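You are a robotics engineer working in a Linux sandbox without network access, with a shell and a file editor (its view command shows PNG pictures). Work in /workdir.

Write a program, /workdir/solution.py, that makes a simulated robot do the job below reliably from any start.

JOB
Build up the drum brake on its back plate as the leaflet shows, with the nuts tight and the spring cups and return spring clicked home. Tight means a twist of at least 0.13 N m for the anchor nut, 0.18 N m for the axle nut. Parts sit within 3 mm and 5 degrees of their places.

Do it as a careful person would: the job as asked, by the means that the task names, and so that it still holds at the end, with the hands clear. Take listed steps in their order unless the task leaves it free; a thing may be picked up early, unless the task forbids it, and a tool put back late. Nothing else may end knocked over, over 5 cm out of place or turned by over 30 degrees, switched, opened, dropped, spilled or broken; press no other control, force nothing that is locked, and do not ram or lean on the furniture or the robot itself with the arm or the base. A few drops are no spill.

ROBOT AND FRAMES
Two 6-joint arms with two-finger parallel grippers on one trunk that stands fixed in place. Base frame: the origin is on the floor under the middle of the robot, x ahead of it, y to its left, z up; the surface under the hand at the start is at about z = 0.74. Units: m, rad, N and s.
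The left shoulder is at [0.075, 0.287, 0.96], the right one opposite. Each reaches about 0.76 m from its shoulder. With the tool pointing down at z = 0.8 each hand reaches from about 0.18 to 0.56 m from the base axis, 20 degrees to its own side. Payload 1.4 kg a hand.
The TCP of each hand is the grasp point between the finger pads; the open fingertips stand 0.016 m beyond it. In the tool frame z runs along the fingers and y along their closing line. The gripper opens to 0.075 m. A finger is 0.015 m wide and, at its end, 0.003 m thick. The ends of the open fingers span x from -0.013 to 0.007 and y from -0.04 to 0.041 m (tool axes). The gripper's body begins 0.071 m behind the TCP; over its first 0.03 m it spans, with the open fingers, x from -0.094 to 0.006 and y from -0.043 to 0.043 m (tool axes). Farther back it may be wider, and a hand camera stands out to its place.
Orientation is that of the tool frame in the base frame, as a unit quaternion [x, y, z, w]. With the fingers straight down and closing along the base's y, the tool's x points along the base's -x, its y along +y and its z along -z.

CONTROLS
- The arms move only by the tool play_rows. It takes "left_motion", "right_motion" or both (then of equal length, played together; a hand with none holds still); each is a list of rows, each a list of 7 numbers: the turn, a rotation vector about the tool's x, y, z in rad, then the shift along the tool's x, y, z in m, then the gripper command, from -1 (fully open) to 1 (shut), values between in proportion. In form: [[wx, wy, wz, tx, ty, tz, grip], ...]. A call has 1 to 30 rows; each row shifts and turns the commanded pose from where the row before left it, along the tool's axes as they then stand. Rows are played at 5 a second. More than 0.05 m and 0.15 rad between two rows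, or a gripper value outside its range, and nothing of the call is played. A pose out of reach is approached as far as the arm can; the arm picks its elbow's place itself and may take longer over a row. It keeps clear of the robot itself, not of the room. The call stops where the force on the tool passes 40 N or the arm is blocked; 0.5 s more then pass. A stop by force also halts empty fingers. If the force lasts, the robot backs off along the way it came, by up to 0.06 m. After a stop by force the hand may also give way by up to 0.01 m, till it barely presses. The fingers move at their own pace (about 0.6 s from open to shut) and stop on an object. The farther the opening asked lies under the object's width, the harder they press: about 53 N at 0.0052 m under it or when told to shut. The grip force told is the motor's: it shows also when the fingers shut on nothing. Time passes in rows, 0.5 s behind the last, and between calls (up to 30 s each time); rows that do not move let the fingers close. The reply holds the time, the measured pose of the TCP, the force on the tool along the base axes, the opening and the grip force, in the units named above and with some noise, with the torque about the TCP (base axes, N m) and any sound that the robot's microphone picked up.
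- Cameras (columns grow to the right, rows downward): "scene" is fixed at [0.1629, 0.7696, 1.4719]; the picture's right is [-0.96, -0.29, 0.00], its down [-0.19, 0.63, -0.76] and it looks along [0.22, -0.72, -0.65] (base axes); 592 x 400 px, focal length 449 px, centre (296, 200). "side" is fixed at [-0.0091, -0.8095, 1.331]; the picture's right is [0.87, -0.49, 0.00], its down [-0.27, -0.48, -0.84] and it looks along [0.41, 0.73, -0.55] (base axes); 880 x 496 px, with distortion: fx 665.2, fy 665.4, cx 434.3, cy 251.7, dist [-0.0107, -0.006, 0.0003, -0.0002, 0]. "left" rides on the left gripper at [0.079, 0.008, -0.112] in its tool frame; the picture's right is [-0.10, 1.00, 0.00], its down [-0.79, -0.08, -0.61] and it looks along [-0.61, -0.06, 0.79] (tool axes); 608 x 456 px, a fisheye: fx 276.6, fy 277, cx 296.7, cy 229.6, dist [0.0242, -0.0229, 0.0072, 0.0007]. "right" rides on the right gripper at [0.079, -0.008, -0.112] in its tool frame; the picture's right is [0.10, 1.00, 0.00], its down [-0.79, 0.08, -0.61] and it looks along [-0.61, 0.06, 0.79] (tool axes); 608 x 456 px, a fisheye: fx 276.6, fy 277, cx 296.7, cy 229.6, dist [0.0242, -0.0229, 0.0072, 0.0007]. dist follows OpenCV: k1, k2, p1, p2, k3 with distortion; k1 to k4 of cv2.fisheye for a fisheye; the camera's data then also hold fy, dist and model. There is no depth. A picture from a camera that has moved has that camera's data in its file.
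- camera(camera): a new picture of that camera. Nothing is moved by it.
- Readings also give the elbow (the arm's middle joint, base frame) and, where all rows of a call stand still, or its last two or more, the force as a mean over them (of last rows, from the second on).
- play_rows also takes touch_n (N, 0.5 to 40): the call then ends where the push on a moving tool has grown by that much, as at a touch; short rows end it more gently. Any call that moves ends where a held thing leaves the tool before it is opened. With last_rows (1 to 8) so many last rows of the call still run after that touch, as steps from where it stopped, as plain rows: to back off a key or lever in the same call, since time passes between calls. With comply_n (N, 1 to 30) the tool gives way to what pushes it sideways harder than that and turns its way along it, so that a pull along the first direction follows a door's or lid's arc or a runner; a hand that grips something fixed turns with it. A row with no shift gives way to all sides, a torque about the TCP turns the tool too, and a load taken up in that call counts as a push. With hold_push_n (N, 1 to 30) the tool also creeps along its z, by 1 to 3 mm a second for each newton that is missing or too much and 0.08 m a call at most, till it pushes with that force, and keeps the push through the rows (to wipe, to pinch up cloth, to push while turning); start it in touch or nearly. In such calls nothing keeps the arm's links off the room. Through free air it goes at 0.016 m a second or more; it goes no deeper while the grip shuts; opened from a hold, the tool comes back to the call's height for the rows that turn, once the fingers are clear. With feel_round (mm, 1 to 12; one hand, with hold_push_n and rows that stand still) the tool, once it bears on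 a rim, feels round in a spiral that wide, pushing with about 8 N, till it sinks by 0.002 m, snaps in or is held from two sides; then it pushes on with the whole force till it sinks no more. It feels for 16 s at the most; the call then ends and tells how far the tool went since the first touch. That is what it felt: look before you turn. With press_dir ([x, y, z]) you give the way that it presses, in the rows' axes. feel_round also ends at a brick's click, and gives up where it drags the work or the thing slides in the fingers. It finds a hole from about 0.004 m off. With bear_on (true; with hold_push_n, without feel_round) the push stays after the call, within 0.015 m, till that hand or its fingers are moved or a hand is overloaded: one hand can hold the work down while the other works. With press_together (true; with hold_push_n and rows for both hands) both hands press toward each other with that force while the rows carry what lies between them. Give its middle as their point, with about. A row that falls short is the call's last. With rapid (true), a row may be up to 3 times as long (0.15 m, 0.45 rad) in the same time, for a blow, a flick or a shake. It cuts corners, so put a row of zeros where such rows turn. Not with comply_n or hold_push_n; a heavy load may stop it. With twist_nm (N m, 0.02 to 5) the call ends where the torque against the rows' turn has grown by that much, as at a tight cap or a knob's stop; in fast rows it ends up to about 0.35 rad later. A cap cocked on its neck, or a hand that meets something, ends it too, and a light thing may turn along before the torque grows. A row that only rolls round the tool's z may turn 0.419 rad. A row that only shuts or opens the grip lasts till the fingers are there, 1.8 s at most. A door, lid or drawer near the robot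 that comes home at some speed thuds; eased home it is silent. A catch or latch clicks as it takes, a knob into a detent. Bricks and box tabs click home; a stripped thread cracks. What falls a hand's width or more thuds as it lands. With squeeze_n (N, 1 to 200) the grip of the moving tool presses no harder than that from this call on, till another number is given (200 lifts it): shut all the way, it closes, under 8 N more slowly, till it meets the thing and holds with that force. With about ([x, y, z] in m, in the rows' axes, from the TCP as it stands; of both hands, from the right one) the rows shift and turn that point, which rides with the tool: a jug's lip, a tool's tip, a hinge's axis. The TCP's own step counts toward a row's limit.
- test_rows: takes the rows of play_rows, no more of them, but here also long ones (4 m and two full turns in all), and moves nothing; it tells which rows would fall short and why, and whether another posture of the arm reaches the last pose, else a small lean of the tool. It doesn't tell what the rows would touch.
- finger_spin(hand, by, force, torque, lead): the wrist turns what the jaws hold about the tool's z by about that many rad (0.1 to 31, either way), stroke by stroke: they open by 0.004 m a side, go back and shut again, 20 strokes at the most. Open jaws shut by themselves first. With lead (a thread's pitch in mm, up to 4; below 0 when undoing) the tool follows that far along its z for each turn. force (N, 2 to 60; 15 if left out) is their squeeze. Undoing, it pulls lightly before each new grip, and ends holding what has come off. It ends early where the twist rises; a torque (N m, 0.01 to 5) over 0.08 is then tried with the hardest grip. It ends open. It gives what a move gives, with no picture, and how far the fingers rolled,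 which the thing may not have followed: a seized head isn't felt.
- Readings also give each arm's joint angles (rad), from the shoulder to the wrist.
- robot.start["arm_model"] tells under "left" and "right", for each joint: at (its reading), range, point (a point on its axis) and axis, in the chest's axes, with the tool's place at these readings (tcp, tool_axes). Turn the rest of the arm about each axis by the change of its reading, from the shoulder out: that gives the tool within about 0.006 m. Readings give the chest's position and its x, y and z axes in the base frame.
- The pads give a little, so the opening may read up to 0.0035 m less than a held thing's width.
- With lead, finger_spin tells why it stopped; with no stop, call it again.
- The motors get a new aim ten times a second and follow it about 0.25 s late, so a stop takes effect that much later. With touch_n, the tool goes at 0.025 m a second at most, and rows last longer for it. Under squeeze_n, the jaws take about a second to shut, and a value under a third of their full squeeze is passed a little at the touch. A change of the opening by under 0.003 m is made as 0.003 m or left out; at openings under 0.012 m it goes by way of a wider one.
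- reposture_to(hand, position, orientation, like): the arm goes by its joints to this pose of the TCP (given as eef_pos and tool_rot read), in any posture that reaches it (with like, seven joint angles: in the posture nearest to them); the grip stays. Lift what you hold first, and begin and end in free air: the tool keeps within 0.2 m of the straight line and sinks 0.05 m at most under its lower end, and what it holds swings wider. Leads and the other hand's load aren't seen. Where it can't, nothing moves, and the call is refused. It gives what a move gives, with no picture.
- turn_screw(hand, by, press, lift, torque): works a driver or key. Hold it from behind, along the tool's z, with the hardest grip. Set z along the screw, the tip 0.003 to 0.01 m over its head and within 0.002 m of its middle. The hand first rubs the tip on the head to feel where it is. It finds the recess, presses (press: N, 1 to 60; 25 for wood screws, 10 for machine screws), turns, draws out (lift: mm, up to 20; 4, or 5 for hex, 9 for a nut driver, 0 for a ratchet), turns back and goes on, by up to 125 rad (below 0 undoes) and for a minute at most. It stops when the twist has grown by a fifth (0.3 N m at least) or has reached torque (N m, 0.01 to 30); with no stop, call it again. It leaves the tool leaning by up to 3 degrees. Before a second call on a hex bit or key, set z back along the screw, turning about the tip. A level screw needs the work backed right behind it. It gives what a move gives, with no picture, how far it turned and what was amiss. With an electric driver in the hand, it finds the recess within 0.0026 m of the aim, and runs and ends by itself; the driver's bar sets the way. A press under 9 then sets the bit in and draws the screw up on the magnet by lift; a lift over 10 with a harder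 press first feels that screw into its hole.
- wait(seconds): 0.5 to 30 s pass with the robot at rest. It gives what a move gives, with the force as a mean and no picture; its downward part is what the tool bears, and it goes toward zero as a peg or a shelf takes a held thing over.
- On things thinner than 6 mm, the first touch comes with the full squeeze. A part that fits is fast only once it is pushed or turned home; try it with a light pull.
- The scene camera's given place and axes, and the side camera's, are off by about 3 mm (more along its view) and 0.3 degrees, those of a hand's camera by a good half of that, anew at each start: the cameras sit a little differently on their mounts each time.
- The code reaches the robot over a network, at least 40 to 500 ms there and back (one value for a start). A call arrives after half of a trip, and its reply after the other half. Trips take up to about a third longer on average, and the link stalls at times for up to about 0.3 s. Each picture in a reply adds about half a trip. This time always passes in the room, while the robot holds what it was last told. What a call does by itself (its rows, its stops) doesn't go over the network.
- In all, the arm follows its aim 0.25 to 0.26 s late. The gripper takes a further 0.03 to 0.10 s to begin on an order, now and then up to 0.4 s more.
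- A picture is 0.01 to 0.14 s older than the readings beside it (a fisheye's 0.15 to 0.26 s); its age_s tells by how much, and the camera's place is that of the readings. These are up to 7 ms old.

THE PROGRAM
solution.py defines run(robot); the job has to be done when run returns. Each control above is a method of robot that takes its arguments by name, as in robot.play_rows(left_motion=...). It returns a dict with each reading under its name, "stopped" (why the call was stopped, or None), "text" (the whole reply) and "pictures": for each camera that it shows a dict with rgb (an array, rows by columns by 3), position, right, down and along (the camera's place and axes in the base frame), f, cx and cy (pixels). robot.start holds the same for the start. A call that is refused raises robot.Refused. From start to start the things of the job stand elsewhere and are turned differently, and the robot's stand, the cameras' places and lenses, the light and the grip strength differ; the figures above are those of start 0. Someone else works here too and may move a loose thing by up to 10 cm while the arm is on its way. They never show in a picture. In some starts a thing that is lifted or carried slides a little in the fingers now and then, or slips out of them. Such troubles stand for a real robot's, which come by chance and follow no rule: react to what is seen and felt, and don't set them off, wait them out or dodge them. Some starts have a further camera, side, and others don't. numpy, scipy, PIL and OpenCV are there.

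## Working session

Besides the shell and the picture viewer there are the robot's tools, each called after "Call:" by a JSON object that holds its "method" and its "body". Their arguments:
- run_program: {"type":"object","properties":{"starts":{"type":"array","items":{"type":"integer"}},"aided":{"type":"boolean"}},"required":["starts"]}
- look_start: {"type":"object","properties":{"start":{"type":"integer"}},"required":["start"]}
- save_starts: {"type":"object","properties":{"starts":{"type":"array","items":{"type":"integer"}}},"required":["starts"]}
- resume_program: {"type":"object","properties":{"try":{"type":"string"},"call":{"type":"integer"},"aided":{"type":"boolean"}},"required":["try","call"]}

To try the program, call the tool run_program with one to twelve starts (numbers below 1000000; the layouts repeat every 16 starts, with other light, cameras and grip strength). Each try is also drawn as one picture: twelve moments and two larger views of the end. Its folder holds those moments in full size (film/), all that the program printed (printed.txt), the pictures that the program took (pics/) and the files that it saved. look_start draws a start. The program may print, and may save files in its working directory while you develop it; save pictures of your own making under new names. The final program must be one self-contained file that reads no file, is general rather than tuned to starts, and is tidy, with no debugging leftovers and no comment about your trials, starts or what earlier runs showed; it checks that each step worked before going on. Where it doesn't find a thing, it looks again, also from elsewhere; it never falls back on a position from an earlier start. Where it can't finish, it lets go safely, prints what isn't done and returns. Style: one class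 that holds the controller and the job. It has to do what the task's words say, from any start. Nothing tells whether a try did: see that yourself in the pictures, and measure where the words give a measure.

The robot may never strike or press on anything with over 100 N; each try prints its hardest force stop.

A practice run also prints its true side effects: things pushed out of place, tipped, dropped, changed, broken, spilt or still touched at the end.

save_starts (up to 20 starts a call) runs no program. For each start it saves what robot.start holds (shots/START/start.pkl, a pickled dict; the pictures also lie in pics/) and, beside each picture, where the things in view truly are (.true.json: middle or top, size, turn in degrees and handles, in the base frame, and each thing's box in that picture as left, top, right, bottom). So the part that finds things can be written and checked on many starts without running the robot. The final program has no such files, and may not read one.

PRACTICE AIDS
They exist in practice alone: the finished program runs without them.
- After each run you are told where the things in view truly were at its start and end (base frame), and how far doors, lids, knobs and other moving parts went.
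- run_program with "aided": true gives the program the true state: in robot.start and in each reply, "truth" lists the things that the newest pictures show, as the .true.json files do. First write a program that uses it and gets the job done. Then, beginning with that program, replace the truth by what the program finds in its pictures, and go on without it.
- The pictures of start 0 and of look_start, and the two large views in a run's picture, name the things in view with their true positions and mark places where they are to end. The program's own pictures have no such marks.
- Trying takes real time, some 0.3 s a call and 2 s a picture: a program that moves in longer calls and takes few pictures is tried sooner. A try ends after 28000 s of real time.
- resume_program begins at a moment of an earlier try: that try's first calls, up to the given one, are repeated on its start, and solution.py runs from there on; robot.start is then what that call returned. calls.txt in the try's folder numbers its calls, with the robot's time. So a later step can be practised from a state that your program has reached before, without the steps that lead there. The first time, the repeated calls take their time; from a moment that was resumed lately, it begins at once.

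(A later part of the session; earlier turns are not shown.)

```bash
cd /workdir; cat src/80_handle.py src/90_job.py
```

```text
    # ------------------------------------------------------------------ taking and leaving parts

    def line(self, hand, pose, step=4 * MM):
        """Rows of true joint angles along a straight way from where the tool is to a pose."""
        start = self.tool_pose(hand)
        turn = self.twist(self.inverse(start) @ pose)[3:]
        count = int(max(np.linalg.norm((pose - start)[:3, 3]) / step, np.linalg.norm(turn) / 0.06)) + 1
        shares = np.linspace(0, 1, count + 1)[1:, None]
        return self.solve(hand, self.frames(start[:3, 3] + shares * (pose - start)[:3, 3],
                                            start[:3, :3] @ Rotation.from_rotvec(shares * turn).as_matrix()))

    def rise(self, hand, height):
        """Lifts the hand straight up, at first slowly."""
        rows = self.spaced(hand, self.raised(hand, self.tool_pose(hand), height), 0.08)
        self.glide((hand, np.vstack([rows[:4], rows[4::3], rows[-1:]])))

    def shut(self, hand, width, squeeze=200):
        """Closes the fingers gently on something of that width; tells whether they hold it."""
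        if hand.opening > width + 8 * MM:
            self.set_opening(hand, width + 4 * MM)
        self.set_opening(hand, 0, squeeze_n=squeeze)
        self.note("shut", hand.name, width / MM, hand.width / MM, self.reply[hand.name + "_finger_force"])  #dev
        return -4 * MM < hand.width - width < 2 * MM

    def resight(self, part, view):
        """Corrects a loose part's pose by a picture from just above; tells whether it still lies there."""
        fit = self.home_in(part, view, 0.01, 1.3 * MM, 0.005, self.obstacles(part))
        self.note("resight", part.kind, fit.score, (fit.pose - part.pose)[:3, 3] / MM)  #dev
        self.last_fit = fit  #dev
        there = fit.score > 0.15 and np.linalg.norm(self.middle(fit) - self.middle(part)) < 0.012
        part.pose = fit.pose if there else part.pose
        return there

    def hover(self, pick):
        """Brings the open fingers over a pick."""
        self.spent.append(pick.pose)
        self.park(self.other(pick.hand))
        self.open_to(pick.hand, pick.opening)
        self.travel(pick.hand, self.lifted(pick.pose, 0.026, pick.back))

    def take(self, part, pick):
        """Looks at a part once more, grips it and lifts it; tells whether the hand has it."""
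        hand, part.seen = pick.hand, False
        again = any(np.linalg.norm((pose - pick.pose)[:3, 3]) < 0.015 for pose in self.spent)
        self.tag = "take " + part.kind  #dev
        self.hover(pick)
        view = self.look(hand)
        if not self.resight(part, view) and not again and self.clearest([view], part, 1):
            return False
        pose = part.pose @ self.inverse(pick.grip)
        self.settle(hand, pose, 2 * MM, self.led(hand, self.line(hand, pose)))
        if self.shut(hand, pick.width):
            self.loose = [other for other in self.loose if other is not part]
            hand.held, hand.hold, hand.grip = part, min(hand.width, pick.width - MM), pick.grip.copy()
            hand.grip[[0, 2], 3] = (self.inverse(self.tool_pose(hand)) @ part.pose)[[0, 2], 3]
            hand.grasp, hand.planned = hand.grip, pick.grip
        else:
            self.set_opening(hand, pick.opening)
        if pick.back:
            self.glide((hand, self.line(hand, self.lifted(pose, 0.026, pick.back))))
        self.rise(hand, 0.04)
        return self.holding(hand)

    def holding(self, hand):
        """Whether the hand still has its part; one that is gone is listed where it may have fallen."""
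        if hand.held and hand.width < hand.hold - 3.5 * MM:
            self.note("LOST", hand.held.kind, hand.width / MM)  #dev
            self.list_loose(self.grounded(self.body(hand.held.kind, self.tool_pose(hand) @ hand.grip)))
            hand.held = None
        return hand.held is not None

    def list_loose(self, part):
        part.seen, part.odds = False, {part.kind: 1.0}
        self.loose.append(part)

    def sight_held(self, hand, view):
        """Fits the held part's place in the fingers to a view; it may have slid or swung between the pads."""
        tool, others = view.pose @ self.inverse(hand.mount), self.obstacles()[:1]
        if hand.held.kind == "return spring":
            return self.sight_held_spring(hand, view, tool)
        pivot, fits = tool @ self.frame(PAD), []
        spread = np.array([2 * MM, 0.5 * MM, 2 * MM, 0.7 * DEG, 1.5 * DEG, 0.7 * DEG])
        for swing in (None, 0, -7, 7, -15, 15):
            body = self.body(hand.held.kind, pivot @ self.frame(turn=Y * (swing or 0) * DEG) @ self.frame(-PAD) @ hand.grasp)
            if swing is not None:
                self.snap(body, view, 0.008, tool[:3, [0, 2]].T * [[0.8], [1]])
            found = self.fit([body], [view], pivot, spread, (4, 3, 2, 1.2, 0.8), others)
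            fits.append((found.score - (0 if swing is None else 0.05 + 0.003 * abs(swing)), found, self.inverse(tool) @ body.pose))
        merit, found, start = max(fits, key=lambda entry: entry[0])
        self.note("held", hand.held.kind, np.array([f[0] for f in fits]), np.r_[found.state[:3] / MM, found.state[3:] / DEG])  #dev
        if merit > 0.15:
            hand.grasp, hand.grip = start, self.inverse(tool) @ found.move @ tool @ start

    def sight_held_spring(self, hand, view, tool):
        body = self.body(hand.held.kind, tool @ hand.grasp)
        pivot, spread = self.frame(self.carry(tool, PAD), body.pose[:3, :3]), (0.7 * MM, 2 * MM, 1.5 * MM, 0.025, 0.06, 0.02)
        match = self.align(self.close_up_of(view, body, 0.01, ()), body, spread, pivot, (6, 4, 3, 2, 1.5, 1.2))
        self.note("held spring", match, self.twist(self.inverse(tool @ hand.grasp) @ body.pose) * [1e3, 1e3, 1e3, 57, 57, 57])  #dev
        if match > 0.78:
            hand.grip = self.inverse(tool) @ body.pose

    def locate(self, hand, patience=1):
        """Takes a picture and makes the arm's model agree with the plate in it; follows the plate if it has turned on its stand."""
        view = self.look(hand)
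        held = [self.body(hand.held.kind, self.tool_pose(hand) @ hand.grip)] if hand.held else []
        sighting = self.sight_plate(view, 6, held) or self.sight_plate(view, 40, held, least=0.25)
        if sighting:
            self.repose(view)
            x, y, _, _, _, yaw = self.twist(self.inverse(self.plate.pose) @ view.pose @ self.inverse(sighting.camera))
            self.note("located", sighting.score, np.array([x / MM, y / MM, yaw / DEG]))  #dev
            if np.hypot(x, y) > 12 * MM and patience:
                self.take_reply(self.robot.wait(seconds=1))
                return self.locate(hand, patience - 1)
            if np.hypot(x, y) < 6 * MM and abs(yaw) > 3 * DEG:
                self.note("PLATE TURNED")  #dev
                move = self.plate.pose @ self.frame(turn=UP * yaw) @ self.inverse(self.plate.pose)
                for body in (self.plate, self.site, *self.mounted):
                    body.pose = move @ body.pose
            view.pose = self.plate.pose @ sighting.camera
            hand.local = hand.local + self.solve(hand, view.pose @ self.inverse(hand.mount)) - self.true_joints(hand)
        return view

    def let_go(self, hand, width=0.0):
        """Opens the fingers, past what they hold or a width, as wide as there is room for, and draws the hand up."""
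        joints, others = self.solve(hand, self.frame(UP * 2 * MM) @ self.tool_pose(hand))[None], self.obstacles()
        rooms, width = {}, max(width, hand.width)
        for spare in np.array([16, 12, 8, 5]) * MM:
            room, fingers = self.gaps(hand, joints, width + spare, others, limit=0.003, alone=True)
            rooms[spare] = room[0, fingers].min() + 0.1 * spare
        self.set_opening(hand, width + max(rooms, key=rooms.get))
        hand.held = None
        self.rise(hand, 0.045)

    def set_down(self, hand, pose):
        """Stands the held part on what is under a pose and lists it as loose again."""
        kind = hand.held.kind
        place = Record(kind=kind, pose=pose, foot=self.shapes[kind].centre)
        self.tag = "set down " + kind  #dev
        self.travel(hand, self.over(hand, place, UP * 0.015))
        if self.holding(hand):
            self.sight_held(hand, self.look(hand))
            self.settle(hand, self.over(hand, place, UP * 5 * MM))
            self.work(hand, [self.pushing(hand, place, UP * z * MM, push=-UP * (z < 0)) for z in (4, 3, 2, 1, 0, -1, -1.5, -1.5, -1.5)])
            self.relax(hand)
        if self.holding(hand):
            part = self.body(kind, pose)
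            self.let_go(hand, self.overhang(part, pose @ self.inverse(hand.grip), hand.width))
            self.list_loose(self.settled(part, self.resting(kind, pose[:3, :3])[0]))

    def put_aside(self, hand):
        """Sets down what the hand holds: where there is room, or else where it was taken."""
        part = hand.held
        pick = Record(hand=hand, pose=self.frame(turn=DOWN), grip=hand.grip, width=hand.width, strain=0)
        self.set_down(hand, next((seat for _, seat, _ in self.set_downs(part, [pick], self.site)), part.pose))

    # ------------------------------------------------------------------ fitting parts by feel

    def over(self, hand, place, shift, turn=(0, 0, 0)):
        """The tool's pose with the held part shifted from its place, and turned about its foot."""
        foot = self.carry(place.pose, place.foot)
        return self.frame(foot + shift, turn) @ self.frame(-foot) @ place.pose @ self.inverse(hand.grip)

    def offset(self, hand, place):
        """How far the held part's foot is from its place."""
        return self.carry(self.tool_pose(hand) @ hand.grip, place.foot) - self.carry(place.pose, place.foot)

    def pushing(self, hand, place, shift, turn=(0, 0, 0), push=(0, 0, 0)):
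        """The command at which the part, shifted and turned from its place, pushes with a force at its foot."""
        joints = self.aim_for(hand, self.solve(hand, self.over(hand, place, shift, turn)))
        return joints + self.strain_for(hand, joints, self.carry(hand.grip, place.foot), np.asarray(push, float))

    def work(self, hand, rows, dither=1.15, **options):
        """Plays commands in touch with the work, with a dither that keeps the joints from sticking."""
        return self.play((hand, self.shaken(np.array(rows), dither, dither)), **options)

    def relax(self, hand):
        """Takes the push off the hand, where it is."""
        self.play((hand, np.linspace(hand.command, hand.joints, 4)[1:]))

    def line_up(self, hand, place):
        """Brings the held part just over its place, by sight; tells whether it has got there."""
        stops = self.stops
        self.travel(hand, self.forward(hand, self.raised(hand, self.over(hand, place, UP * (place.levels[0] + 0.012)), 0.01)[-1]))
        for last in (False, True):
            if self.holding(hand) and self.stops < stops + 2:
                self.sight_held(hand, self.locate(hand))
                self.note("offset", (self.offset(hand, place) - UP * place.levels[0]) / MM)  #dev
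                if not last:
                    self.settle(hand, self.over(hand, place, UP * (place.levels[0] + 6 * MM)))
        return self.holding(hand) and self.stops < stops + 2

    def sweeps(self, hand, place, level):
        """The ways in which there is room and reach to sweep the leaning part onto its place, the best first."""
        if not place.lean:
            return []
        ahead = self.over(hand, place, UP * level)[:3, 0] * [-1, -1, 0] * np.sign(place.lean)
        ahead /= np.linalg.norm(ahead)
        ways = place.ways or [ahead, -ahead, np.cross(UP, ahead), np.cross(ahead, UP)]
        poses = [self.over(hand, place, UP * level - way * 4 * MM, np.cross(way, UP) * place.lean) for way in ways]
        strains = self.strain(hand, np.array(poses), hand.width, self.obstacles()) + 0.15 * np.arange(len(ways))
        return [ways[index] for index in np.argsort(strains)[:np.isfinite(strains).sum()]]

    def peck(self, hand, place, mouth):
        """Sets the part straight down on a pin's top or a hole's mouth, whose chamfer may lead it in."""
        self.settle(hand, self.over(hand, place, mouth + UP * 4 * MM), 1.6 * MM)
        self.work(hand, [self.pushing(hand, place, mouth + UP * z * MM) for z in range(3, -5, -1)]
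                  + [self.pushing(hand, place, mouth - UP * 4 * MM, push=-UP * force) for force in (1, 2, 3, 3, 3, 3, 3, 3)], 1.3)
        self.note("pecked", (self.offset(hand, place) - mouth) / MM)  #dev

    def thread(self, hand, place, mouth, way):
        """Leans the part, sweeps it along a way over a pin's top or a hole's mouth until it catches, and rights it."""
        turn, start = np.cross(way, UP) * place.lean, mouth - way * 4 * MM
        self.settle(hand, self.over(hand, place, start + UP * 5 * MM, turn), 3 * MM)
        self.work(hand, [self.pushing(hand, place, start + UP * z * MM, turn) for z in (4, 3, 2, 1, 0, -1, -2, -2)]
                  + [self.pushing(hand, place, start - UP * 2 * MM, turn, -UP * 3)] * 4, 1.3)
        self.note("touched", (self.offset(hand, place) - mouth) / MM, way)  #dev
        shares = np.minimum(np.linspace(0, 1.3, 14), 1)
        self.work(hand, [self.pushing(hand, place, start + (mouth - start) * share - UP * 3 * MM, turn, way * 3 * share - UP * 4)
                         for share in shares]
                  + [self.pushing(hand, place, mouth - UP * (3 + 3 * share) * MM, turn * (1 - share), way * (3 - 3 * share ** 3) - UP * 4)
                     for share in shares], 1.1)
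        self.note("swept", (self.offset(hand, place) - mouth) / MM)  #dev

    def lower(self, hand, place, height):
        """Lets the part down along its pin to a height over its place."""
        here = self.offset(hand, place)
        heights = np.r_[np.arange(here[2], height, -2.5 * MM)[1:], np.full(5, height)]
        self.work(hand, [self.pushing(hand, place, np.r_[here[:2], z], push=-UP * 2) for z in heights], 1.3)
        self.note("lowered", self.offset(hand, place) / MM, height / MM)  #dev

    def wiggle(self, hand, place, push):
        """Pushes the part to all four sides; gives the middle of where it went and how far apart that was."""
        here, ends = self.offset(hand, place), []
        ahead = self.tool_pose(hand)[:3, 1] * [1, 1, 0]
        for way in (np.cross(ahead, UP), np.cross(UP, ahead), ahead, -ahead):
            self.work(hand, [self.pushing(hand, place, here, push=way * 2.5 * share - UP * push) for share in (0.3, 0.7, 1, 1, 1, 1)], 1.0)
            ends.append(self.offset(hand, place))
        centre, apart = np.mean(ends, axis=0), max(np.linalg.norm((ends[0] - ends[1])[:2]), np.linalg.norm((ends[2] - ends[3])[:2]))
        self.work(hand, [self.pushing(hand, place, centre, push=-UP * push)] * 4)
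        self.note("wiggled", centre / MM, apart / MM, *(np.array(ends) - centre) / MM)  #dev
        return centre, apart

    def stir(self, hand, place, height, push=4):
        """Presses the part down while it is moved round and twisted a little, so that it drops into its seat."""
        here = np.r_[self.offset(hand, place)[:2], height]
        steps = np.arange(56)
        size = np.minimum(np.minimum(steps + 1, steps[::-1]) / 8, 1)
        self.work(hand, [self.pushing(hand, place, here, UP * 3.5 * DEG * share * np.sin(step * 0.27),
                                      np.array([np.cos(step * 0.65), np.sin(step * 0.65), 0]) * 2.5 * share - UP * push)
                         for step, share in zip(steps, size)], 1.0)
        self.note("stirred", self.offset(hand, place) / MM)  #dev

    def draw_up(self, hand, place, height):
        """Draws the part back up along its pin."""
        here = self.offset(hand, place)
        self.work(hand, [self.pushing(hand, place, np.r_[here[:2], z]) for z in np.r_[np.arange(here[2], height, 2.5 * MM), height]], 1.3)

    def caught(self, hand, place, level, floor):
        """Lets the part down from a level and feels whether a pin guides it; a clip is then pressed home."""
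        if place.kind in CLIPS:
            here = self.offset(hand, place)
            return self.snapped or here[2] < level - MM and np.linalg.norm(here[:2]) < 6 * MM and self.click_home(hand, place)
        probe = max(floor, level - 12 * MM)
        self.lower(hand, place, probe)
        here = self.offset(hand, place)
        highest = level - 4.5 * MM if place.kind == "roller" else np.inf
        if not self.holding(hand) or here[2] > min(max(probe + 3.5 * MM, (probe + level) / 2), highest) or np.linalg.norm(here[:2]) > 11 * MM:
            return False
        centre, apart = self.wiggle(hand, place, 1.5)
        place.pin = np.r_[centre[:2], floor]
        return apart < 8 * MM + place.play and np.linalg.norm(centre[:2]) < 9 * MM

    def centre(self, hand, place):
        """Holds a part that is loose on its pin in the middle of its play, just clear of its seat."""
        for _ in range(8):
            self.settle(hand, self.over(hand, place, place.pin + UP * MM), np.inf)
            self.note("centred", (self.offset(hand, place) - place.pin) / MM)  #dev
            if np.linalg.norm((self.offset(hand, place) - place.pin)[:2]) < 1.1 * MM:
                break

    def engage(self, hand, place, level, floor):
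        """Gets the part onto a pin or step that it meets at a level, and down to a floor; tells whether it is on."""
        ways, stops = self.sweeps(hand, place, level), self.stops
        for attempt, (ahead, aside, leaning) in enumerate(TRIES):
            across = self.tool_pose(hand)[:3, 1] * [1, 1, 0]
            slip = (np.cross(across, UP) * ahead + across * aside) * (level == place.levels[0])
            if leaning and ways:
                self.thread(hand, place, UP * level + slip * 4 * MM, ways[attempt % len(ways)])
            else:
                self.peck(hand, place, UP * level + slip * 2.2 * MM)
            if self.holding(hand) and self.caught(hand, place, level, floor):
                if floor < level - 12 * MM:
                    self.lower(hand, place, floor)
                return self.holding(hand)
            if self.holding(hand):
                self.draw_up(hand, place, level + 8 * MM)
            if not self.holding(hand) or self.stops > stops + 3:
                return False
            self.sight_held(hand, self.locate(hand))
        return False

    def put_on(self, hand, place):
        """Puts the held part onto its place, short of letting go; tells whether it is on."""
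        self.tag = "mount " + place.kind  #dev
        self.snapped = False
        self.sight_held(hand, self.look(hand))
        mounts = (self.best_mount(hand, grip, hand.width, place, self.obstacles()) for grip in (hand.grip, hand.grasp, hand.planned))
        _, seat, drop = next((mount for mount in mounts if mount[1] is not None), (0, None, 0))
        if seat is None:
            return False
        if seat[2, 2] < 0:
            flip = self.likenesses(place.kind)[len(self.likenesses(place.kind)) // 2]
            seat, hand.grip, hand.grasp = seat @ flip, hand.grip @ flip, hand.grasp @ flip
        place.pose = seat
        self.spent.append(seat @ self.inverse(hand.grip))
        floors = [level + 6 * MM for level in place.levels[1:]] + [drop]
        return self.line_up(hand, place) and all(self.engage(hand, place, *stage) for stage in zip(place.levels, floors))

    # ------------------------------------------------------------------ the job

    def place(self, kind, spot, levels, drops, lean=10, play=0, on=None, yaw=0, foot=(0, 0, 0), ways=()):
        """Where a part belongs, on the plate or on another part; lengths in mm, angles in degrees.

        It meets its pins at the levels over that place, and is let go between the two drops. Its foot is swept on
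        with the lean, along any way or one of those given, and then has that much more play than a close fit."""
        base = next((part for part in self.mounted if part.kind == on), self.plate)
        return Record(kind=kind, pose=base.pose @ self.frame(np.multiply(spot, MM), (0, 0, yaw * DEG)), levels=np.multiply(levels, MM),
                      drops=np.arange(drops[0], drops[1] + 1, 2) * MM, lean=lean * DEG, play=play * MM, foot=np.multiply(foot, MM),
                      ways=list(ways))

    def places(self):
        """The places of the parts, in the leaflet's order."""
        shoes = dict(zip(SIDES, ("left shoe", "right shoe")))
        anchor, steady, roller = ({side: np.multiply(pin, (1, side)) for side in SIDES} for pin in (ANCHOR_PIN, STEADY_PIN, ROLLER_PIN))
        yield from (self.place("anchor bush", (*anchor[side], 0), [36], (0, 16)) for side in SIDES)
        yield self.place("cam bush", (*CAM_HOLE, -12.6), [12.6], (0, 6), -8)
        yield from (self.place(shoes[side], (0, 0, 0), [25], (0, 0), 9, 2, foot=(*steady[side], 15), ways=[-side * Y]) for side in SIDES)
        yield self.place("camshaft", (*CAM_HOLE, -15.5), [24], (0, 12), -9, 2, yaw=90)
        yield from (self.place("roller", (*roller[side], 19), [12.5], (0, 8), 10, 4, shoes[side]) for side in SIDES)
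        yield self.place("link", (ANCHOR_PIN[0], 0, 19), [17], (0, 10), 10, 1, ways=[X, -X])
        yield from (self.place("anchor nut", (*anchor[side], 24), [12], (7, 7)) for side in SIDES)
        yield from (self.place("steady spring", (*steady[side], 19), [21], (0, 10), 6, 5) for side in SIDES)
        yield from (self.place("cup", (*steady[side], 33.5), [6.5], (0, 0), 0) for side in SIDES)
        yield self.place("return spring", (SPRING_POST[0], 0, 19 + RING_WIRE - RING_RISE), [9.5], (0, 0), 8, 4, ways=[X, -X])
        yield self.place("hub", (0, 0, 26), [70, 48], (0, 4), 6, 5)
        yield self.place("washer", (0, 0, 78), [18], (0, 8), 10, 1)
        yield self.place("axle nut", (0, 0, 82.2), [13.8], (8, 8))

    def sight_placed(self, views, place):
        """The part as views show it at its place, or caught higher up on its pin."""
        tilt, yaw = 0.02 if place.kind in ("left shoe", "right shoe", "link") else 0.005, 0.06 if KINDS[place.kind].order else 0
        fits, others = [], self.obstacles()
        for rise, snapping in [(0, True)] + [(rise, False) for rise in np.arange(0, place.levels[0] + 1e-6, 4 * MM)]:
            fit = self.body(place.kind, self.frame(UP * rise) @ place.pose)
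            if snapping:
                self.snap(fit, views[-1], 2 * MM + place.play, (X, Y, 0.1 * Z))
            self.refine(fit, views, 0.8 * MM + place.play / 4, 1.5 * MM, tilt, yaw, (3, 2, 1.2, 0.8), others)
            fits.append((fit.score - 0.04 * snapping - 0.06 * (rise > 0 and "nut" not in place.kind), fit))
        part = max(fits, key=lambda entry: entry[0])[1]
        gap = self.twist(self.inverse(place.pose) @ part.pose)
        self.note("check", part.kind, np.array([f[0] for f in fits]), gap[:3] / MM, gap[3:] / DEG)  #dev
        return part

    def sits(self, part, place):
        """Whether a part is seen in its place; a nut, whether it is on its pin; a clip, whether it was heard to snap home."""
        if place.kind in CLIPS:
            return self.snapped
        gap = self.twist(self.inverse(place.pose) @ part.pose)
        highest = place.levels[0] if "nut" in place.kind else 3 * MM
        turned = np.linalg.norm(gap[3:] * [1, 1, KINDS[place.kind].order == 1])
        return part.score > 0.12 and np.linalg.norm(gap[:2]) < 3 * MM + place.play and -3.5 * MM < gap[2] < highest and turned < 3.5 * DEG

    def check(self, hand, place):
        """Looks at a place, in doubt from two more sides; gives the part as it is seen there."""
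        self.tag = "check " + place.kind  #dev
        views = [self.locate(hand)]
        part = self.sight_placed(views, place)
        if not self.sits(part, place):
            self.open_to(hand, 0.0)
            for side in SIDES:
                if self.approach(hand, self.body(place.kind, place.pose), side):
                    views.append(self.locate(hand))
            part = self.sight_placed(views, place)
        self.tr(self.middle(self.body(place.kind, place.pose)))  #dev
        return part

    def bring(self, place):
        """Gets the part for a place into a hand, in a grip from which it can be mounted; gives that hand."""
        shunned = []
        for _ in range(15):
            part = self.fetch(place, shunned)
            if part is None:
                return None
            pick, stage = self.best_plan(part, place)
            self.note("plan", part.kind, pick and (pick.hand.name, round(float(pick.strain), 2), round(self.tilt(pick.pose) / DEG)), stage is not None)  #dev
            doubts = [other for other in self.loose if not other.seen and np.linalg.norm(self.middle(other) - self.middle(part)) < 0.1]
            if pick is None and doubts:
                self.inspect(min(doubts, key=lambda other: other.score))
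                continue
            if pick is None:
                pick, stage = self.rough_plan(part, place)
                self.note("rough plan", pick and (pick.hand.name, round(float(pick.strain), 2), round(self.tilt(pick.pose) / DEG)))  #dev
            if pick is None:
                shunned.append(part)
            elif self.take(part, pick):
                if stage is None:
                    return pick.hand
                self.set_down(pick.hand, stage)
        return None

    def bed_in(self, hand, place):
        """Stirs a shoe until its eye has dropped over the bush, centres a steady spring, and eases the push off any part but a clip."""
        if place.kind == "steady spring":
            self.centre(hand, place)
        for _ in range(3 if "shoe" in place.kind else 0):
            if self.holding(hand):
                self.stir(hand, place, 0.0)
            if not self.holding(hand) or self.offset(hand, place)[2] < 2.5 * MM:
                break
        if place.kind not in CLIPS:
            self.relax(hand)

    def secure(self, part, place):
        """Tightens a nut that sits on its pin, and lists a part that sits as mounted; tells whether it is."""
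        if "nut" in place.kind and not self.screw(part, place):
            return False
        self.mounted.append(part if "shoe" in place.kind or "nut" in place.kind else self.body(place.kind, place.pose))
        return True

    def mount(self, place):
        """Gets a part onto its place and fastens it, anew where that fails; tells whether it sits there."""
        self.site, self.spent = place, []
        for _ in range(6):
            hand = self.bring(place)
            if hand is None:
                return False
            on = self.put_on(hand, place)
            self.note("PUT", on)  #dev
            if on:
                self.bed_in(hand, place)
            elif self.holding(hand):
                self.put_aside(hand)
                continue
            left = self.body(place.kind, place.pose) if self.holding(hand) else self.loose.pop()
            self.let_go(hand)
            if np.linalg.norm((self.middle(left) - self.carry(place.pose, left.shape.centre))[:2]) < 0.03:
                part = self.check(hand, place)
                if not self.sits(part, place):
                    left = part if part.score > 0.2 and part.kind != "return spring" else left
                elif self.secure(part, place):
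                    return True
                elif part.misses < 4:
                    return False
            self.note("NOT SEATED")  #dev
            self.list_loose(left)
            left.seen = left.score > 0.2
        return False

    def build(self):
        """Mounts the parts in their order, as far as that succeeds."""
        views = self.get_bearings()
        self.find_boards(views, self.edge_maps(views))
        self.take_stock(views, LARGE)
        del views
        for place in self.places():
            if not self.mount(place):
                return
            if place.kind in ROUND_THE_CAM:
                self.cam_square = self.square_cam()
            self.done += 1

    def clear_hands(self):
        """Sets down whatever is still held, and takes both hands away from the work."""
        for hand in self.hands:
            if self.holding(hand):
                self.put_aside(hand)
        for hand in sorted(self.hands, key=lambda hand: self.tool_pose(hand)[2, 3]):
            self.park(hand)

    def work_through(self):
        """Does the job, leaves the hands clear and says what isn't done."""
        for stage in (self.build, self.clear_hands):
            try:
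                stage()
            except self.robot.Refused as refusal:
                print("A move was refused:", refusal)
                self.take_reply(self.reply, self.hands)
        undone = [place.kind for place in self.places()][self.done:] + ["camshaft set square"] * (not self.cam_square)
        print("Not done: " + ", ".join(undone) if undone else "The brake is built up.")
```

```bash
cd /workdir; cat src/40_calib.py src/50_move.py
```

```text
    # ------------------------------------------------------------------ calibration

    def calibrate_mount(self, hand, views):
        """Finds where the camera sits from the outlines of the open fingers."""
        lines = [(np.array(line) + [0, FULL_OPENING / 2 / MM, 0]) * [1, side, 1] for line in FINGER_LINES for side in (1, -1)]
        fingers = Record(shape=self.rods(*[(0, line) for line in lines]), pose=np.eye(4))
        bare = [Record(rgb=view.rgb, lens=view.lens, pose=hand.given_mount, free=view.lit, fields=None) for view in views]
        found = self.fit([fingers], bare, np.eye(4), np.r_[np.full(3, 2 * MM), np.zeros(3)], (5, 3, 2, 1.2, 1))
        self.note("mount", hand.name, found.state[:3] / MM, found.score)  #dev
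        if found.score > 0.2:
            hand.mount = self.inverse(found.move) @ hand.given_mount

    def search_plane(self, view, shape, pose, offsets, span):
        """Moves a shape over a level plane, by each offset and then a span of pixels; gives the best fit."""
        trials = []
        for offset in offsets:
            body = Record(shape=shape, pose=self.frame((*offset[:2], 0)) @ pose @ self.frame(turn=(0, 0, offset[2])))
            edges = self.visible_edges(view, [body])
            if len(edges.points) > 20:
                score, shift = self.best_shifts(view, edges, span)[0]
                axes = self.frame(body.pose[:3, 3])
                body.pose[:2, 3] += np.linalg.lstsq(self.edge_slopes(view, edges, axes)[:, :2], edges.normals @ shift)[0]
                trials.append((score, body))
        fits = []
        for _, body in sorted(trials, key=lambda trial: -trial[0])[:4]:
            found = self.fit([body], [view], self.frame(body.pose[:3, 3]), np.array([0.01, 0.01, 0.001, 0, 0, 0.02]), (4, 3, 2, 1.2))
            fits.append((found.score * found.amount, found.move @ body.pose))
        return max(fits, key=lambda entry: entry[0], default=(0, pose))

    def find_plate(self):
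        """Places the back plate roughly from the fixed camera."""
        view = self.make_view(self.robot.camera(camera="scene")["pictures"]["scene"])
        offsets = [(x, y, 0) for x in np.arange(0.3, 0.76, 0.05) for y in np.arange(-0.25, 0.26, 0.05)]
        score, self.plate.pose = self.search_plane(view, self.plate.shape, self.frame((0, 0, TABLE_GUESS + PLATE_HEIGHT)), offsets, 16)
        self.plate.pose[:3, :3] = np.eye(3)
        self.plate_guess, self.surroundings.pose = self.plate.pose[:3, 3].copy(), self.plate.pose.copy()
        self.note("plate", score, self.plate_guess)  #dev

    def sight_plate(self, view, span=0, others=(), boards=(), least=0.18):
        """Fits a view's pose to the plate and what is mounted on it; a good fit is kept for the arm's model."""
        bodies = [self.plate, *self.mounted, *boards]
        edges = self.visible_edges(view, bodies, others)
        if edges.weights.sum() < 120:
            return None
        pose, starts = view.pose, [np.zeros(6)]
        if span:
            peaks = []
            for roll in np.arange(-(span // 15), span // 15 + 1) * 2.5 * DEG:
                view.pose = pose @ self.frame(turn=(0, 0, -roll))
                for score, shift in self.best_shifts(view, self.visible_edges(view, bodies, others), span, 3):
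                    peaks.append((score, np.r_[0, 0, 0, -shift[1] / view.lens.fy, shift[0] / view.lens.fx, roll]))
            view.pose, starts = pose, [start for _, start in sorted(peaks, key=lambda peak: -peak[0])[:1 + span // 8]]
        spread = np.repeat([2 * MM + span * 0.15 * MM, (0.4 + span * 0.08) * DEG], 3)
        reaches = (6, 4, 3, 2, 1.2, 0.8) if span else (2.5, 1.5, 1, 0.8)
        found = max((self.fit(bodies, [view], pose, spread, reaches, others, start) for start in starts), key=lambda fit: fit.score)
        self.note("sight", view.hand.name, found.score, found.amount, found.state[:3] / MM, found.state[3:] / DEG)  #dev
        if found.score < least:
            return None
        scatter = np.linalg.inv(found.information + np.eye(6)) + np.diag(np.repeat([0.4 * MM, 0.08 * DEG], 3) ** 2)
        return Record(hand=view.hand, joints=view.joints, lag=view.lag, information=found.information, score=found.score,
                      camera=self.inverse(self.plate.pose) @ self.inverse(found.move) @ pose,
                      whiten=np.linalg.cholesky(np.linalg.inv(scatter)).T)

    def calibrate_arms(self, sightings, free_plate):
        """Fits both arms' joint errors, and if asked the plate's place, to sightings of the plate."""
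        now = np.r_[self.plate.pose[:3, 3], self.twist(self.plate.pose)[5]]
        mean = np.r_[ARM_MEAN, ARM_MEAN, np.r_[self.plate_guess, 0] if free_plate else now]
        spread = np.r_[ARM_SPREAD, ARM_SPREAD, np.array([0.008, 0.008, 0.003, 0.05]) * (1 if free_plate else 1e-4)]

        def misfits(scaled):
            values, rows = mean + scaled * spread, []
            self.plate.pose = self.frame(values[-4:-1], (0, 0, values[-1]))
            for hand, model in zip(self.hands, values[:-4].reshape(2, -1)):
                self.set_model(hand, model)
                own = [sighting for sighting in sightings if sighting.hand is hand]
                if own:
                    joints, lag = np.array([s.joints for s in own]), np.array([s.lag for s in own])
                    cameras = self.forward(hand, joints + self.joint_error(model, joints, lag)) @ hand.mount
                    gaps = np.linalg.inv(self.plate.pose @ np.array([s.camera for s in own])) @ cameras
                    gaps = np.c_[gaps[:, :3, 3], Rotation.from_matrix(gaps[:, :3, :3]).as_rotvec()]
                    rows.append(np.einsum("nij,nj->ni", np.array([s.whiten for s in own]), gaps))
            return np.vstack(rows).ravel()

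        scaled = (np.r_[self.hands[0].model, self.hands[1].model, now] - mean) / spread
        misfit = misfits(scaled)
        for _ in range(3):
            slopes = np.array([misfits(scaled + step) - misfit for step in np.eye(len(scaled)) * 1e-4]).T / 1e-4
            weights = np.ones(len(misfit))
            for _ in range(6):
                step = -np.linalg.solve(slopes.T @ (slopes * weights[:, None]) + np.eye(len(scaled)),
                                        slopes.T @ (weights * misfit) + scaled)
                weights = np.repeat(1 / (1 + ((misfit + slopes @ step).reshape(-1, 6) ** 2).sum(1) / 20), 6)
            scaled = scaled + step
            misfit = misfits(scaled)
        self.chi = np.median(20 / weights - 20)  #dev
        self.note("calibrated", len(sightings), self.chi, self.twist(self.plate.pose)[[0, 1, 2, 5]], *[hand.model[:6] / DEG for hand in self.hands])  #dev

    def repose(self, view):
        """Gives an earlier view the pose that the arm's present model gives it."""
        hand = view.hand
        view.pose = self.forward(hand, view.joints + self.joint_error(hand.model, view.joints, view.lag)) @ hand.mount

    def calibrate(self, views):
        """Calibrates both arms from views, the one with most of the plate in it first."""
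        for view in views:
            self.repose(view)
        views = sorted(views, key=lambda view: -self.visible_edges(view, [self.plate]).weights.sum())
        for spans in ((60, 30, 20, 12), (8,)):
            sightings = []
            for view in views:
                self.repose(view)
                known = sum(sighting.hand is view.hand for sighting in sightings)
                sighting = self.sight_plate(view, spans[min(known, len(spans) - 1)])
                view.fields = None
                if sighting:
                    sightings.append(sighting)
                    if len(spans) > 1:
                        self.calibrate_arms(sightings, True)
            if sightings:
                self.calibrate_arms(sightings, True)
        self.sightings = sightings
        for view in views:
            self.repose(view)

    # ------------------------------------------------------------------ moving clear of things

    def table_height(self):
        return self.plate.pose[2, 3] - PLATE_HEIGHT

    def obstacles(self, *but):
        stand = self.body("stand", self.plate.pose)
        return [body for body in (self.plate, stand, self.surroundings, *self.boards, *self.mounted, *self.loose)
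                if not any(body is other for other in but)]

    def arm_balls(self, hand, joints, opening, load=None):
        """Balls that fill a hand, its forearm and what it holds: centres per posture, radii, and which are fingers."""
        fingers = self.finger_balls(opening)
        balls = np.vstack([fingers, hand.balls] + ([] if load is None else [load]))
        pose, elbow, pitch_point, roll_point = self.linkage(hand, joints)
        centres = balls[:, :3] @ np.swapaxes(pose[..., :3, :3], -1, -2) + pose[..., None, :3, 3]
        outward = pitch_point - hand.shoulder
        across = np.cross(UP, outward) / np.linalg.norm(outward[..., :2], axis=-1, keepdims=True)
        motor = roll_point + np.cross(across, roll_point - pitch_point)
        links = np.stack([motor, pitch_point] + [elbow + (pitch_point - elbow) * share for share in (0, 0.25, 0.5, 0.75)], -2)
        radii = np.r_[balls[:, 3], 0.045, np.full(5, 0.055)]
        return np.concatenate([centres, links], -2), radii, np.arange(len(radii)) < len(fingers)

    def gaps(self, hand, joints, opening, bodies, load=None, limit=0.03, alone=False):
        """Per posture and ball, the room left to the table, the bodies, the trunk and the other arm."""
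        centres, radii, fingers = self.arm_balls(hand, joints, opening, load)
        room = np.empty(centres.shape[:-1])
        for group, largest in ((radii <= 0.02, 0.02), (radii > 0.02, 0.055)):
            room[..., group] = self.distance(bodies, centres[..., group, :], limit + largest)
        room = np.minimum(room, centres[..., 2] - self.table_height())
        for front, side, top in TRUNK:
            room = np.minimum(room, np.linalg.norm(np.maximum(np.abs(centres) - [front, side, top], 0), axis=-1))
        room = np.minimum(room, np.linalg.norm(centres - hand.shoulder + UP * 0.02, axis=-1) - 0.09)
        other = self.other(hand)
        theirs, their_radii, _ = self.arm_balls(other, self.true_joints(other), other.opening)
        large = their_radii > 0.006
        if not alone and np.linalg.norm(centres[..., -6:, None, :] - theirs[-6:], axis=-1).min() < 0.45:
            for centre, radius in zip(theirs[large], their_radii[large]):
                room = np.minimum(room, np.linalg.norm(centres - centre, axis=-1) - radius - 0.02)
        return np.minimum(room - radii, limit), fingers

    def other(self, hand):
        return self.hands[hand is self.hands[0]]

    def nearer_hand(self, body):
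        return min(self.hands, key=lambda hand: np.linalg.norm(hand.shoulder - body.pose[:3, 3]))

    def load_balls(self, hand):
        """Small balls along the outlines of what the hand holds, in the tool frame."""
        if hand.held is None:
            return None
        balls = hand.held.shape.balls
        balls = balls[::max(1, len(balls) // 90)]
        return np.c_[self.carry(hand.grip, balls[:, :3]), balls[:, 3]]

    def raised(self, hand, pose, rise):
        """Joint angles along a way up from a pose that draws back toward the shoulder where reach runs out."""
        back, backs = (hand.shoulder - pose[:3, 3]) * [1, 1, 0], np.arange(0, 0.2, 0.004)
        steps = backs[:, None] * back / np.linalg.norm(back)
        way = []
        for height in np.linspace(0, rise, int(rise / 0.02) + 2):
            joints = self.solve(hand, self.frames(pose[:3, 3] + UP * height + steps, pose[:3, :3]))
            way.append(joints[np.argmax(np.minimum(self.slack(hand, joints), 0.1) - backs) if height else 0])
        return np.array(way)

    def passage(self, hand, start, pose):
        """A way between two poses, up, across and down, as low as leaves room: the room that it lacks, and its legs with their paces."""
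        bodies, load, best = self.obstacles(), self.load_balls(hand), None
        for level in (0, *np.arange(0.84, 1.05, 0.03)):
            up, down = (self.raised(hand, end, max(level - end[2, 3], 0)) for end in (start, pose))
            across = np.linspace(up[-1], down[-1], 25)
            room = self.gaps(hand, np.vstack([up, across, down[::-1]]), hand.opening, bodies, load)[0].min(1)
            ends = np.r_[room[:len(up)] - min(room[0] - 0.003, 0.012), room[-len(down):] - min(room[-1] - 0.003, 0.012)]
            travelled = np.linalg.norm(np.diff(self.forward(hand, across)[:, :3], axis=0) * [0.1, 0.1, 0.1, 1], axis=(1, 2)).sum()
            lack = -min(room[len(up):-len(down)].min() - min(0.025, 0.004 + 0.3 * travelled), ends.min())
            if best is None or lack < best[0] - 0.001:
                best = lack, [(up, 0.45), (across[[0, -1]], 1.0), (down[::-1], 0.45)]
            if lack <= 0:
                break
        return best

    def route(self, hand, pose):
        """Rows of true joint angles to a pose, by a detour where the direct passage is too tight."""
        start = self.tool_pose(hand)
        lack, legs = self.passage(hand, start, pose)
        for stance in DETOURS:
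            if lack > 5 * MM:
                via = self.stance(hand, *stance)
                first, second = self.passage(hand, start, via), self.passage(hand, via, pose)
                if max(first[0], second[0]) < lack - 3 * MM:
                    lack, legs = max(first[0], second[0]), first[1] + second[1]
        self.note("route", hand.name, -lack / MM, len(legs))  #dev
        rows = [self.spaced(hand, corners, pace) for corners, pace in legs if np.abs(corners[0] - corners[-1]).max() > 1e-4]
        return np.vstack([*rows, legs[-1][0][-1:]])

    def led(self, hand, rows):
        """Commands for rows of true joint angles, each joint led by its dead band in the way that it moves."""
        aims = self.aim_for(hand, rows)
        speed = np.diff(np.vstack([hand.joints, aims]), axis=0)
        lead, leads = np.clip((hand.command - hand.joints) / PLAY, -1, 1), []
        for step in speed:
            lead = np.clip(lead + step / (0.3 * DEG), -0.9, 0.9)
            leads.append(lead * PLAY)
        return aims + leads

    def within_row_limits(self, hand, rows):
        """The rows, with more put between those that lie too far apart."""
        rows = np.vstack([hand.command, rows])
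        while True:
            poses = self.forward(hand, rows)
            shifts = np.linalg.norm(np.diff(poses[:, :3, 3], axis=0), axis=1) / 0.048
            turns = np.linalg.norm(np.diff(poses[:, :3, :3], axis=0), axis=(1, 2)) / np.sqrt(2) / 0.143
            counts = np.maximum(shifts, turns).astype(int) + 1
            if counts.max() == 1:
                return rows[1:]
            rows = np.vstack([rows[:1]] + [np.linspace(a, b, count + 1)[1:] for a, b, count in zip(rows, rows[1:], counts)])

    def glide(self, *tracks):
        """Plays (hand, true joint angles per row) tracks through free air.

        What the hands then lag by beyond their dead bands is load or drift, and is taken into their commands."""
        self.play(*[(hand, self.led(hand, np.vstack([rows] + [rows[-1:]] * 2))) for hand, rows in tracks])
        for hand, _ in tracks:
            hand.command = hand.joints + hand.lag * PLAY

    def travel(self, hand, pose, exact=True):
        """Goes to a pose by a free way; exactly, or within a few millimetres."""
        hand.local = np.zeros(6)
        rows = self.route(hand, pose)
        if exact:
            self.settle(hand, pose, lead=self.led(hand, rows))
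        else:
            self.glide((hand, rows))

    def open_to(self, hand, opening):
        """Has the fingers take an opening with their next move, after rising as far as that needs."""
        for _ in range(3):
            room, fingers = self.gaps(hand, self.true_joints(hand)[None], opening, self.obstacles())
            if opening != hand.opening and room[0, fingers].min() < 5 * MM:
                self.rise(hand, 0.03)
        hand.opening = opening

    def stance(self, hand, x, out, z, heading, tilt):
        """A tool pose given for either hand alike: out and heading count toward the hand's own side."""
        return self.frame((x, -hand.side * out, z), self.tool_turn(-hand.side * heading * DEG, tilt * DEG))

    def move_both(self, poses):
        """Moves both hands at once, high over the table."""
        tracks = []
        for hand, pose in zip(self.hands, poses):
            hand.local = np.zeros(6)
            rows = self.spaced(hand, np.array([self.true_joints(hand), self.solve(hand, pose)]))
            tracks.append((hand, np.vstack([rows, rows[-1:]])))
        self.glide(*tracks)

    def park(self, hand):
        pose = self.stance(hand, *PARKED)
        if np.linalg.norm(self.tool_pose(hand)[:3, 3] - pose[:3, 3]) > 0.04:
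            self.travel(hand, pose, exact=False)

    def survey(self):
        """Pictures of the whole table from both hands, which keep apart by going round in opposite senses."""
        views = []
        for number, stances in enumerate(zip(SURVEY, SURVEY[::-1])):
            for hand in self.hands:
                hand.opening = FULL_OPENING if number < 3 else 0.0
            self.move_both([self.stance(hand, *stance) for hand, stance in zip(self.hands, stances)])
            views += [self.look(hand) for hand in self.hands]
        return views

    def get_bearings(self):
        """Finds the plate and calibrates the cameras and arms; gives the views of the table."""
        self.move_both([self.stance(hand, *PARKED) for hand in self.hands])
        self.find_plate()
        views = self.survey()
        for hand in self.hands:
            self.calibrate_mount(hand, [view for view in views if view.hand is hand and view.width > FULL_OPENING - MM])
        for view in views:
            self.mask_gripper(view)
        self.calibrate(views)
        self.move_both([self.stance(hand, *PARKED) for hand in self.hands])
        for hand in self.hands:
            views += self.circle_plate(hand)
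            self.park(hand)
        self.calibrate_arms(self.sightings, True)
        for view in views:
            self.repose(view)
        return views

    def circle_plate(self, hand):
        """Close views of the plate from several sides."""
        centre, views = self.plate.pose[:3, 3], []
        bearing = np.arctan2(*(centre - hand.shoulder)[1::-1])
        for turn, tilt in ((-50, 20), (0, 40), (0, 5), (50, 20)):
            heading = bearing + turn * DEG
            backs = np.arange(0.0, 0.2, 0.01)[:, None] * [np.cos(bearing), np.sin(bearing), 0]
            poses = self.frames(centre + UP * 0.135 - backs, self.tool_turn(heading, tilt * DEG))
            reachable = np.flatnonzero(self.slack(hand, self.solve(hand, poses)) > 0.12)
            if len(reachable):
                self.travel(hand, poses[reachable[0]])
                views.append(self.look(hand))
                sighting = self.sight_plate(views[-1], 10)
                views[-1].fields = None
                self.sightings += [sighting] if sighting else []
        return views
```

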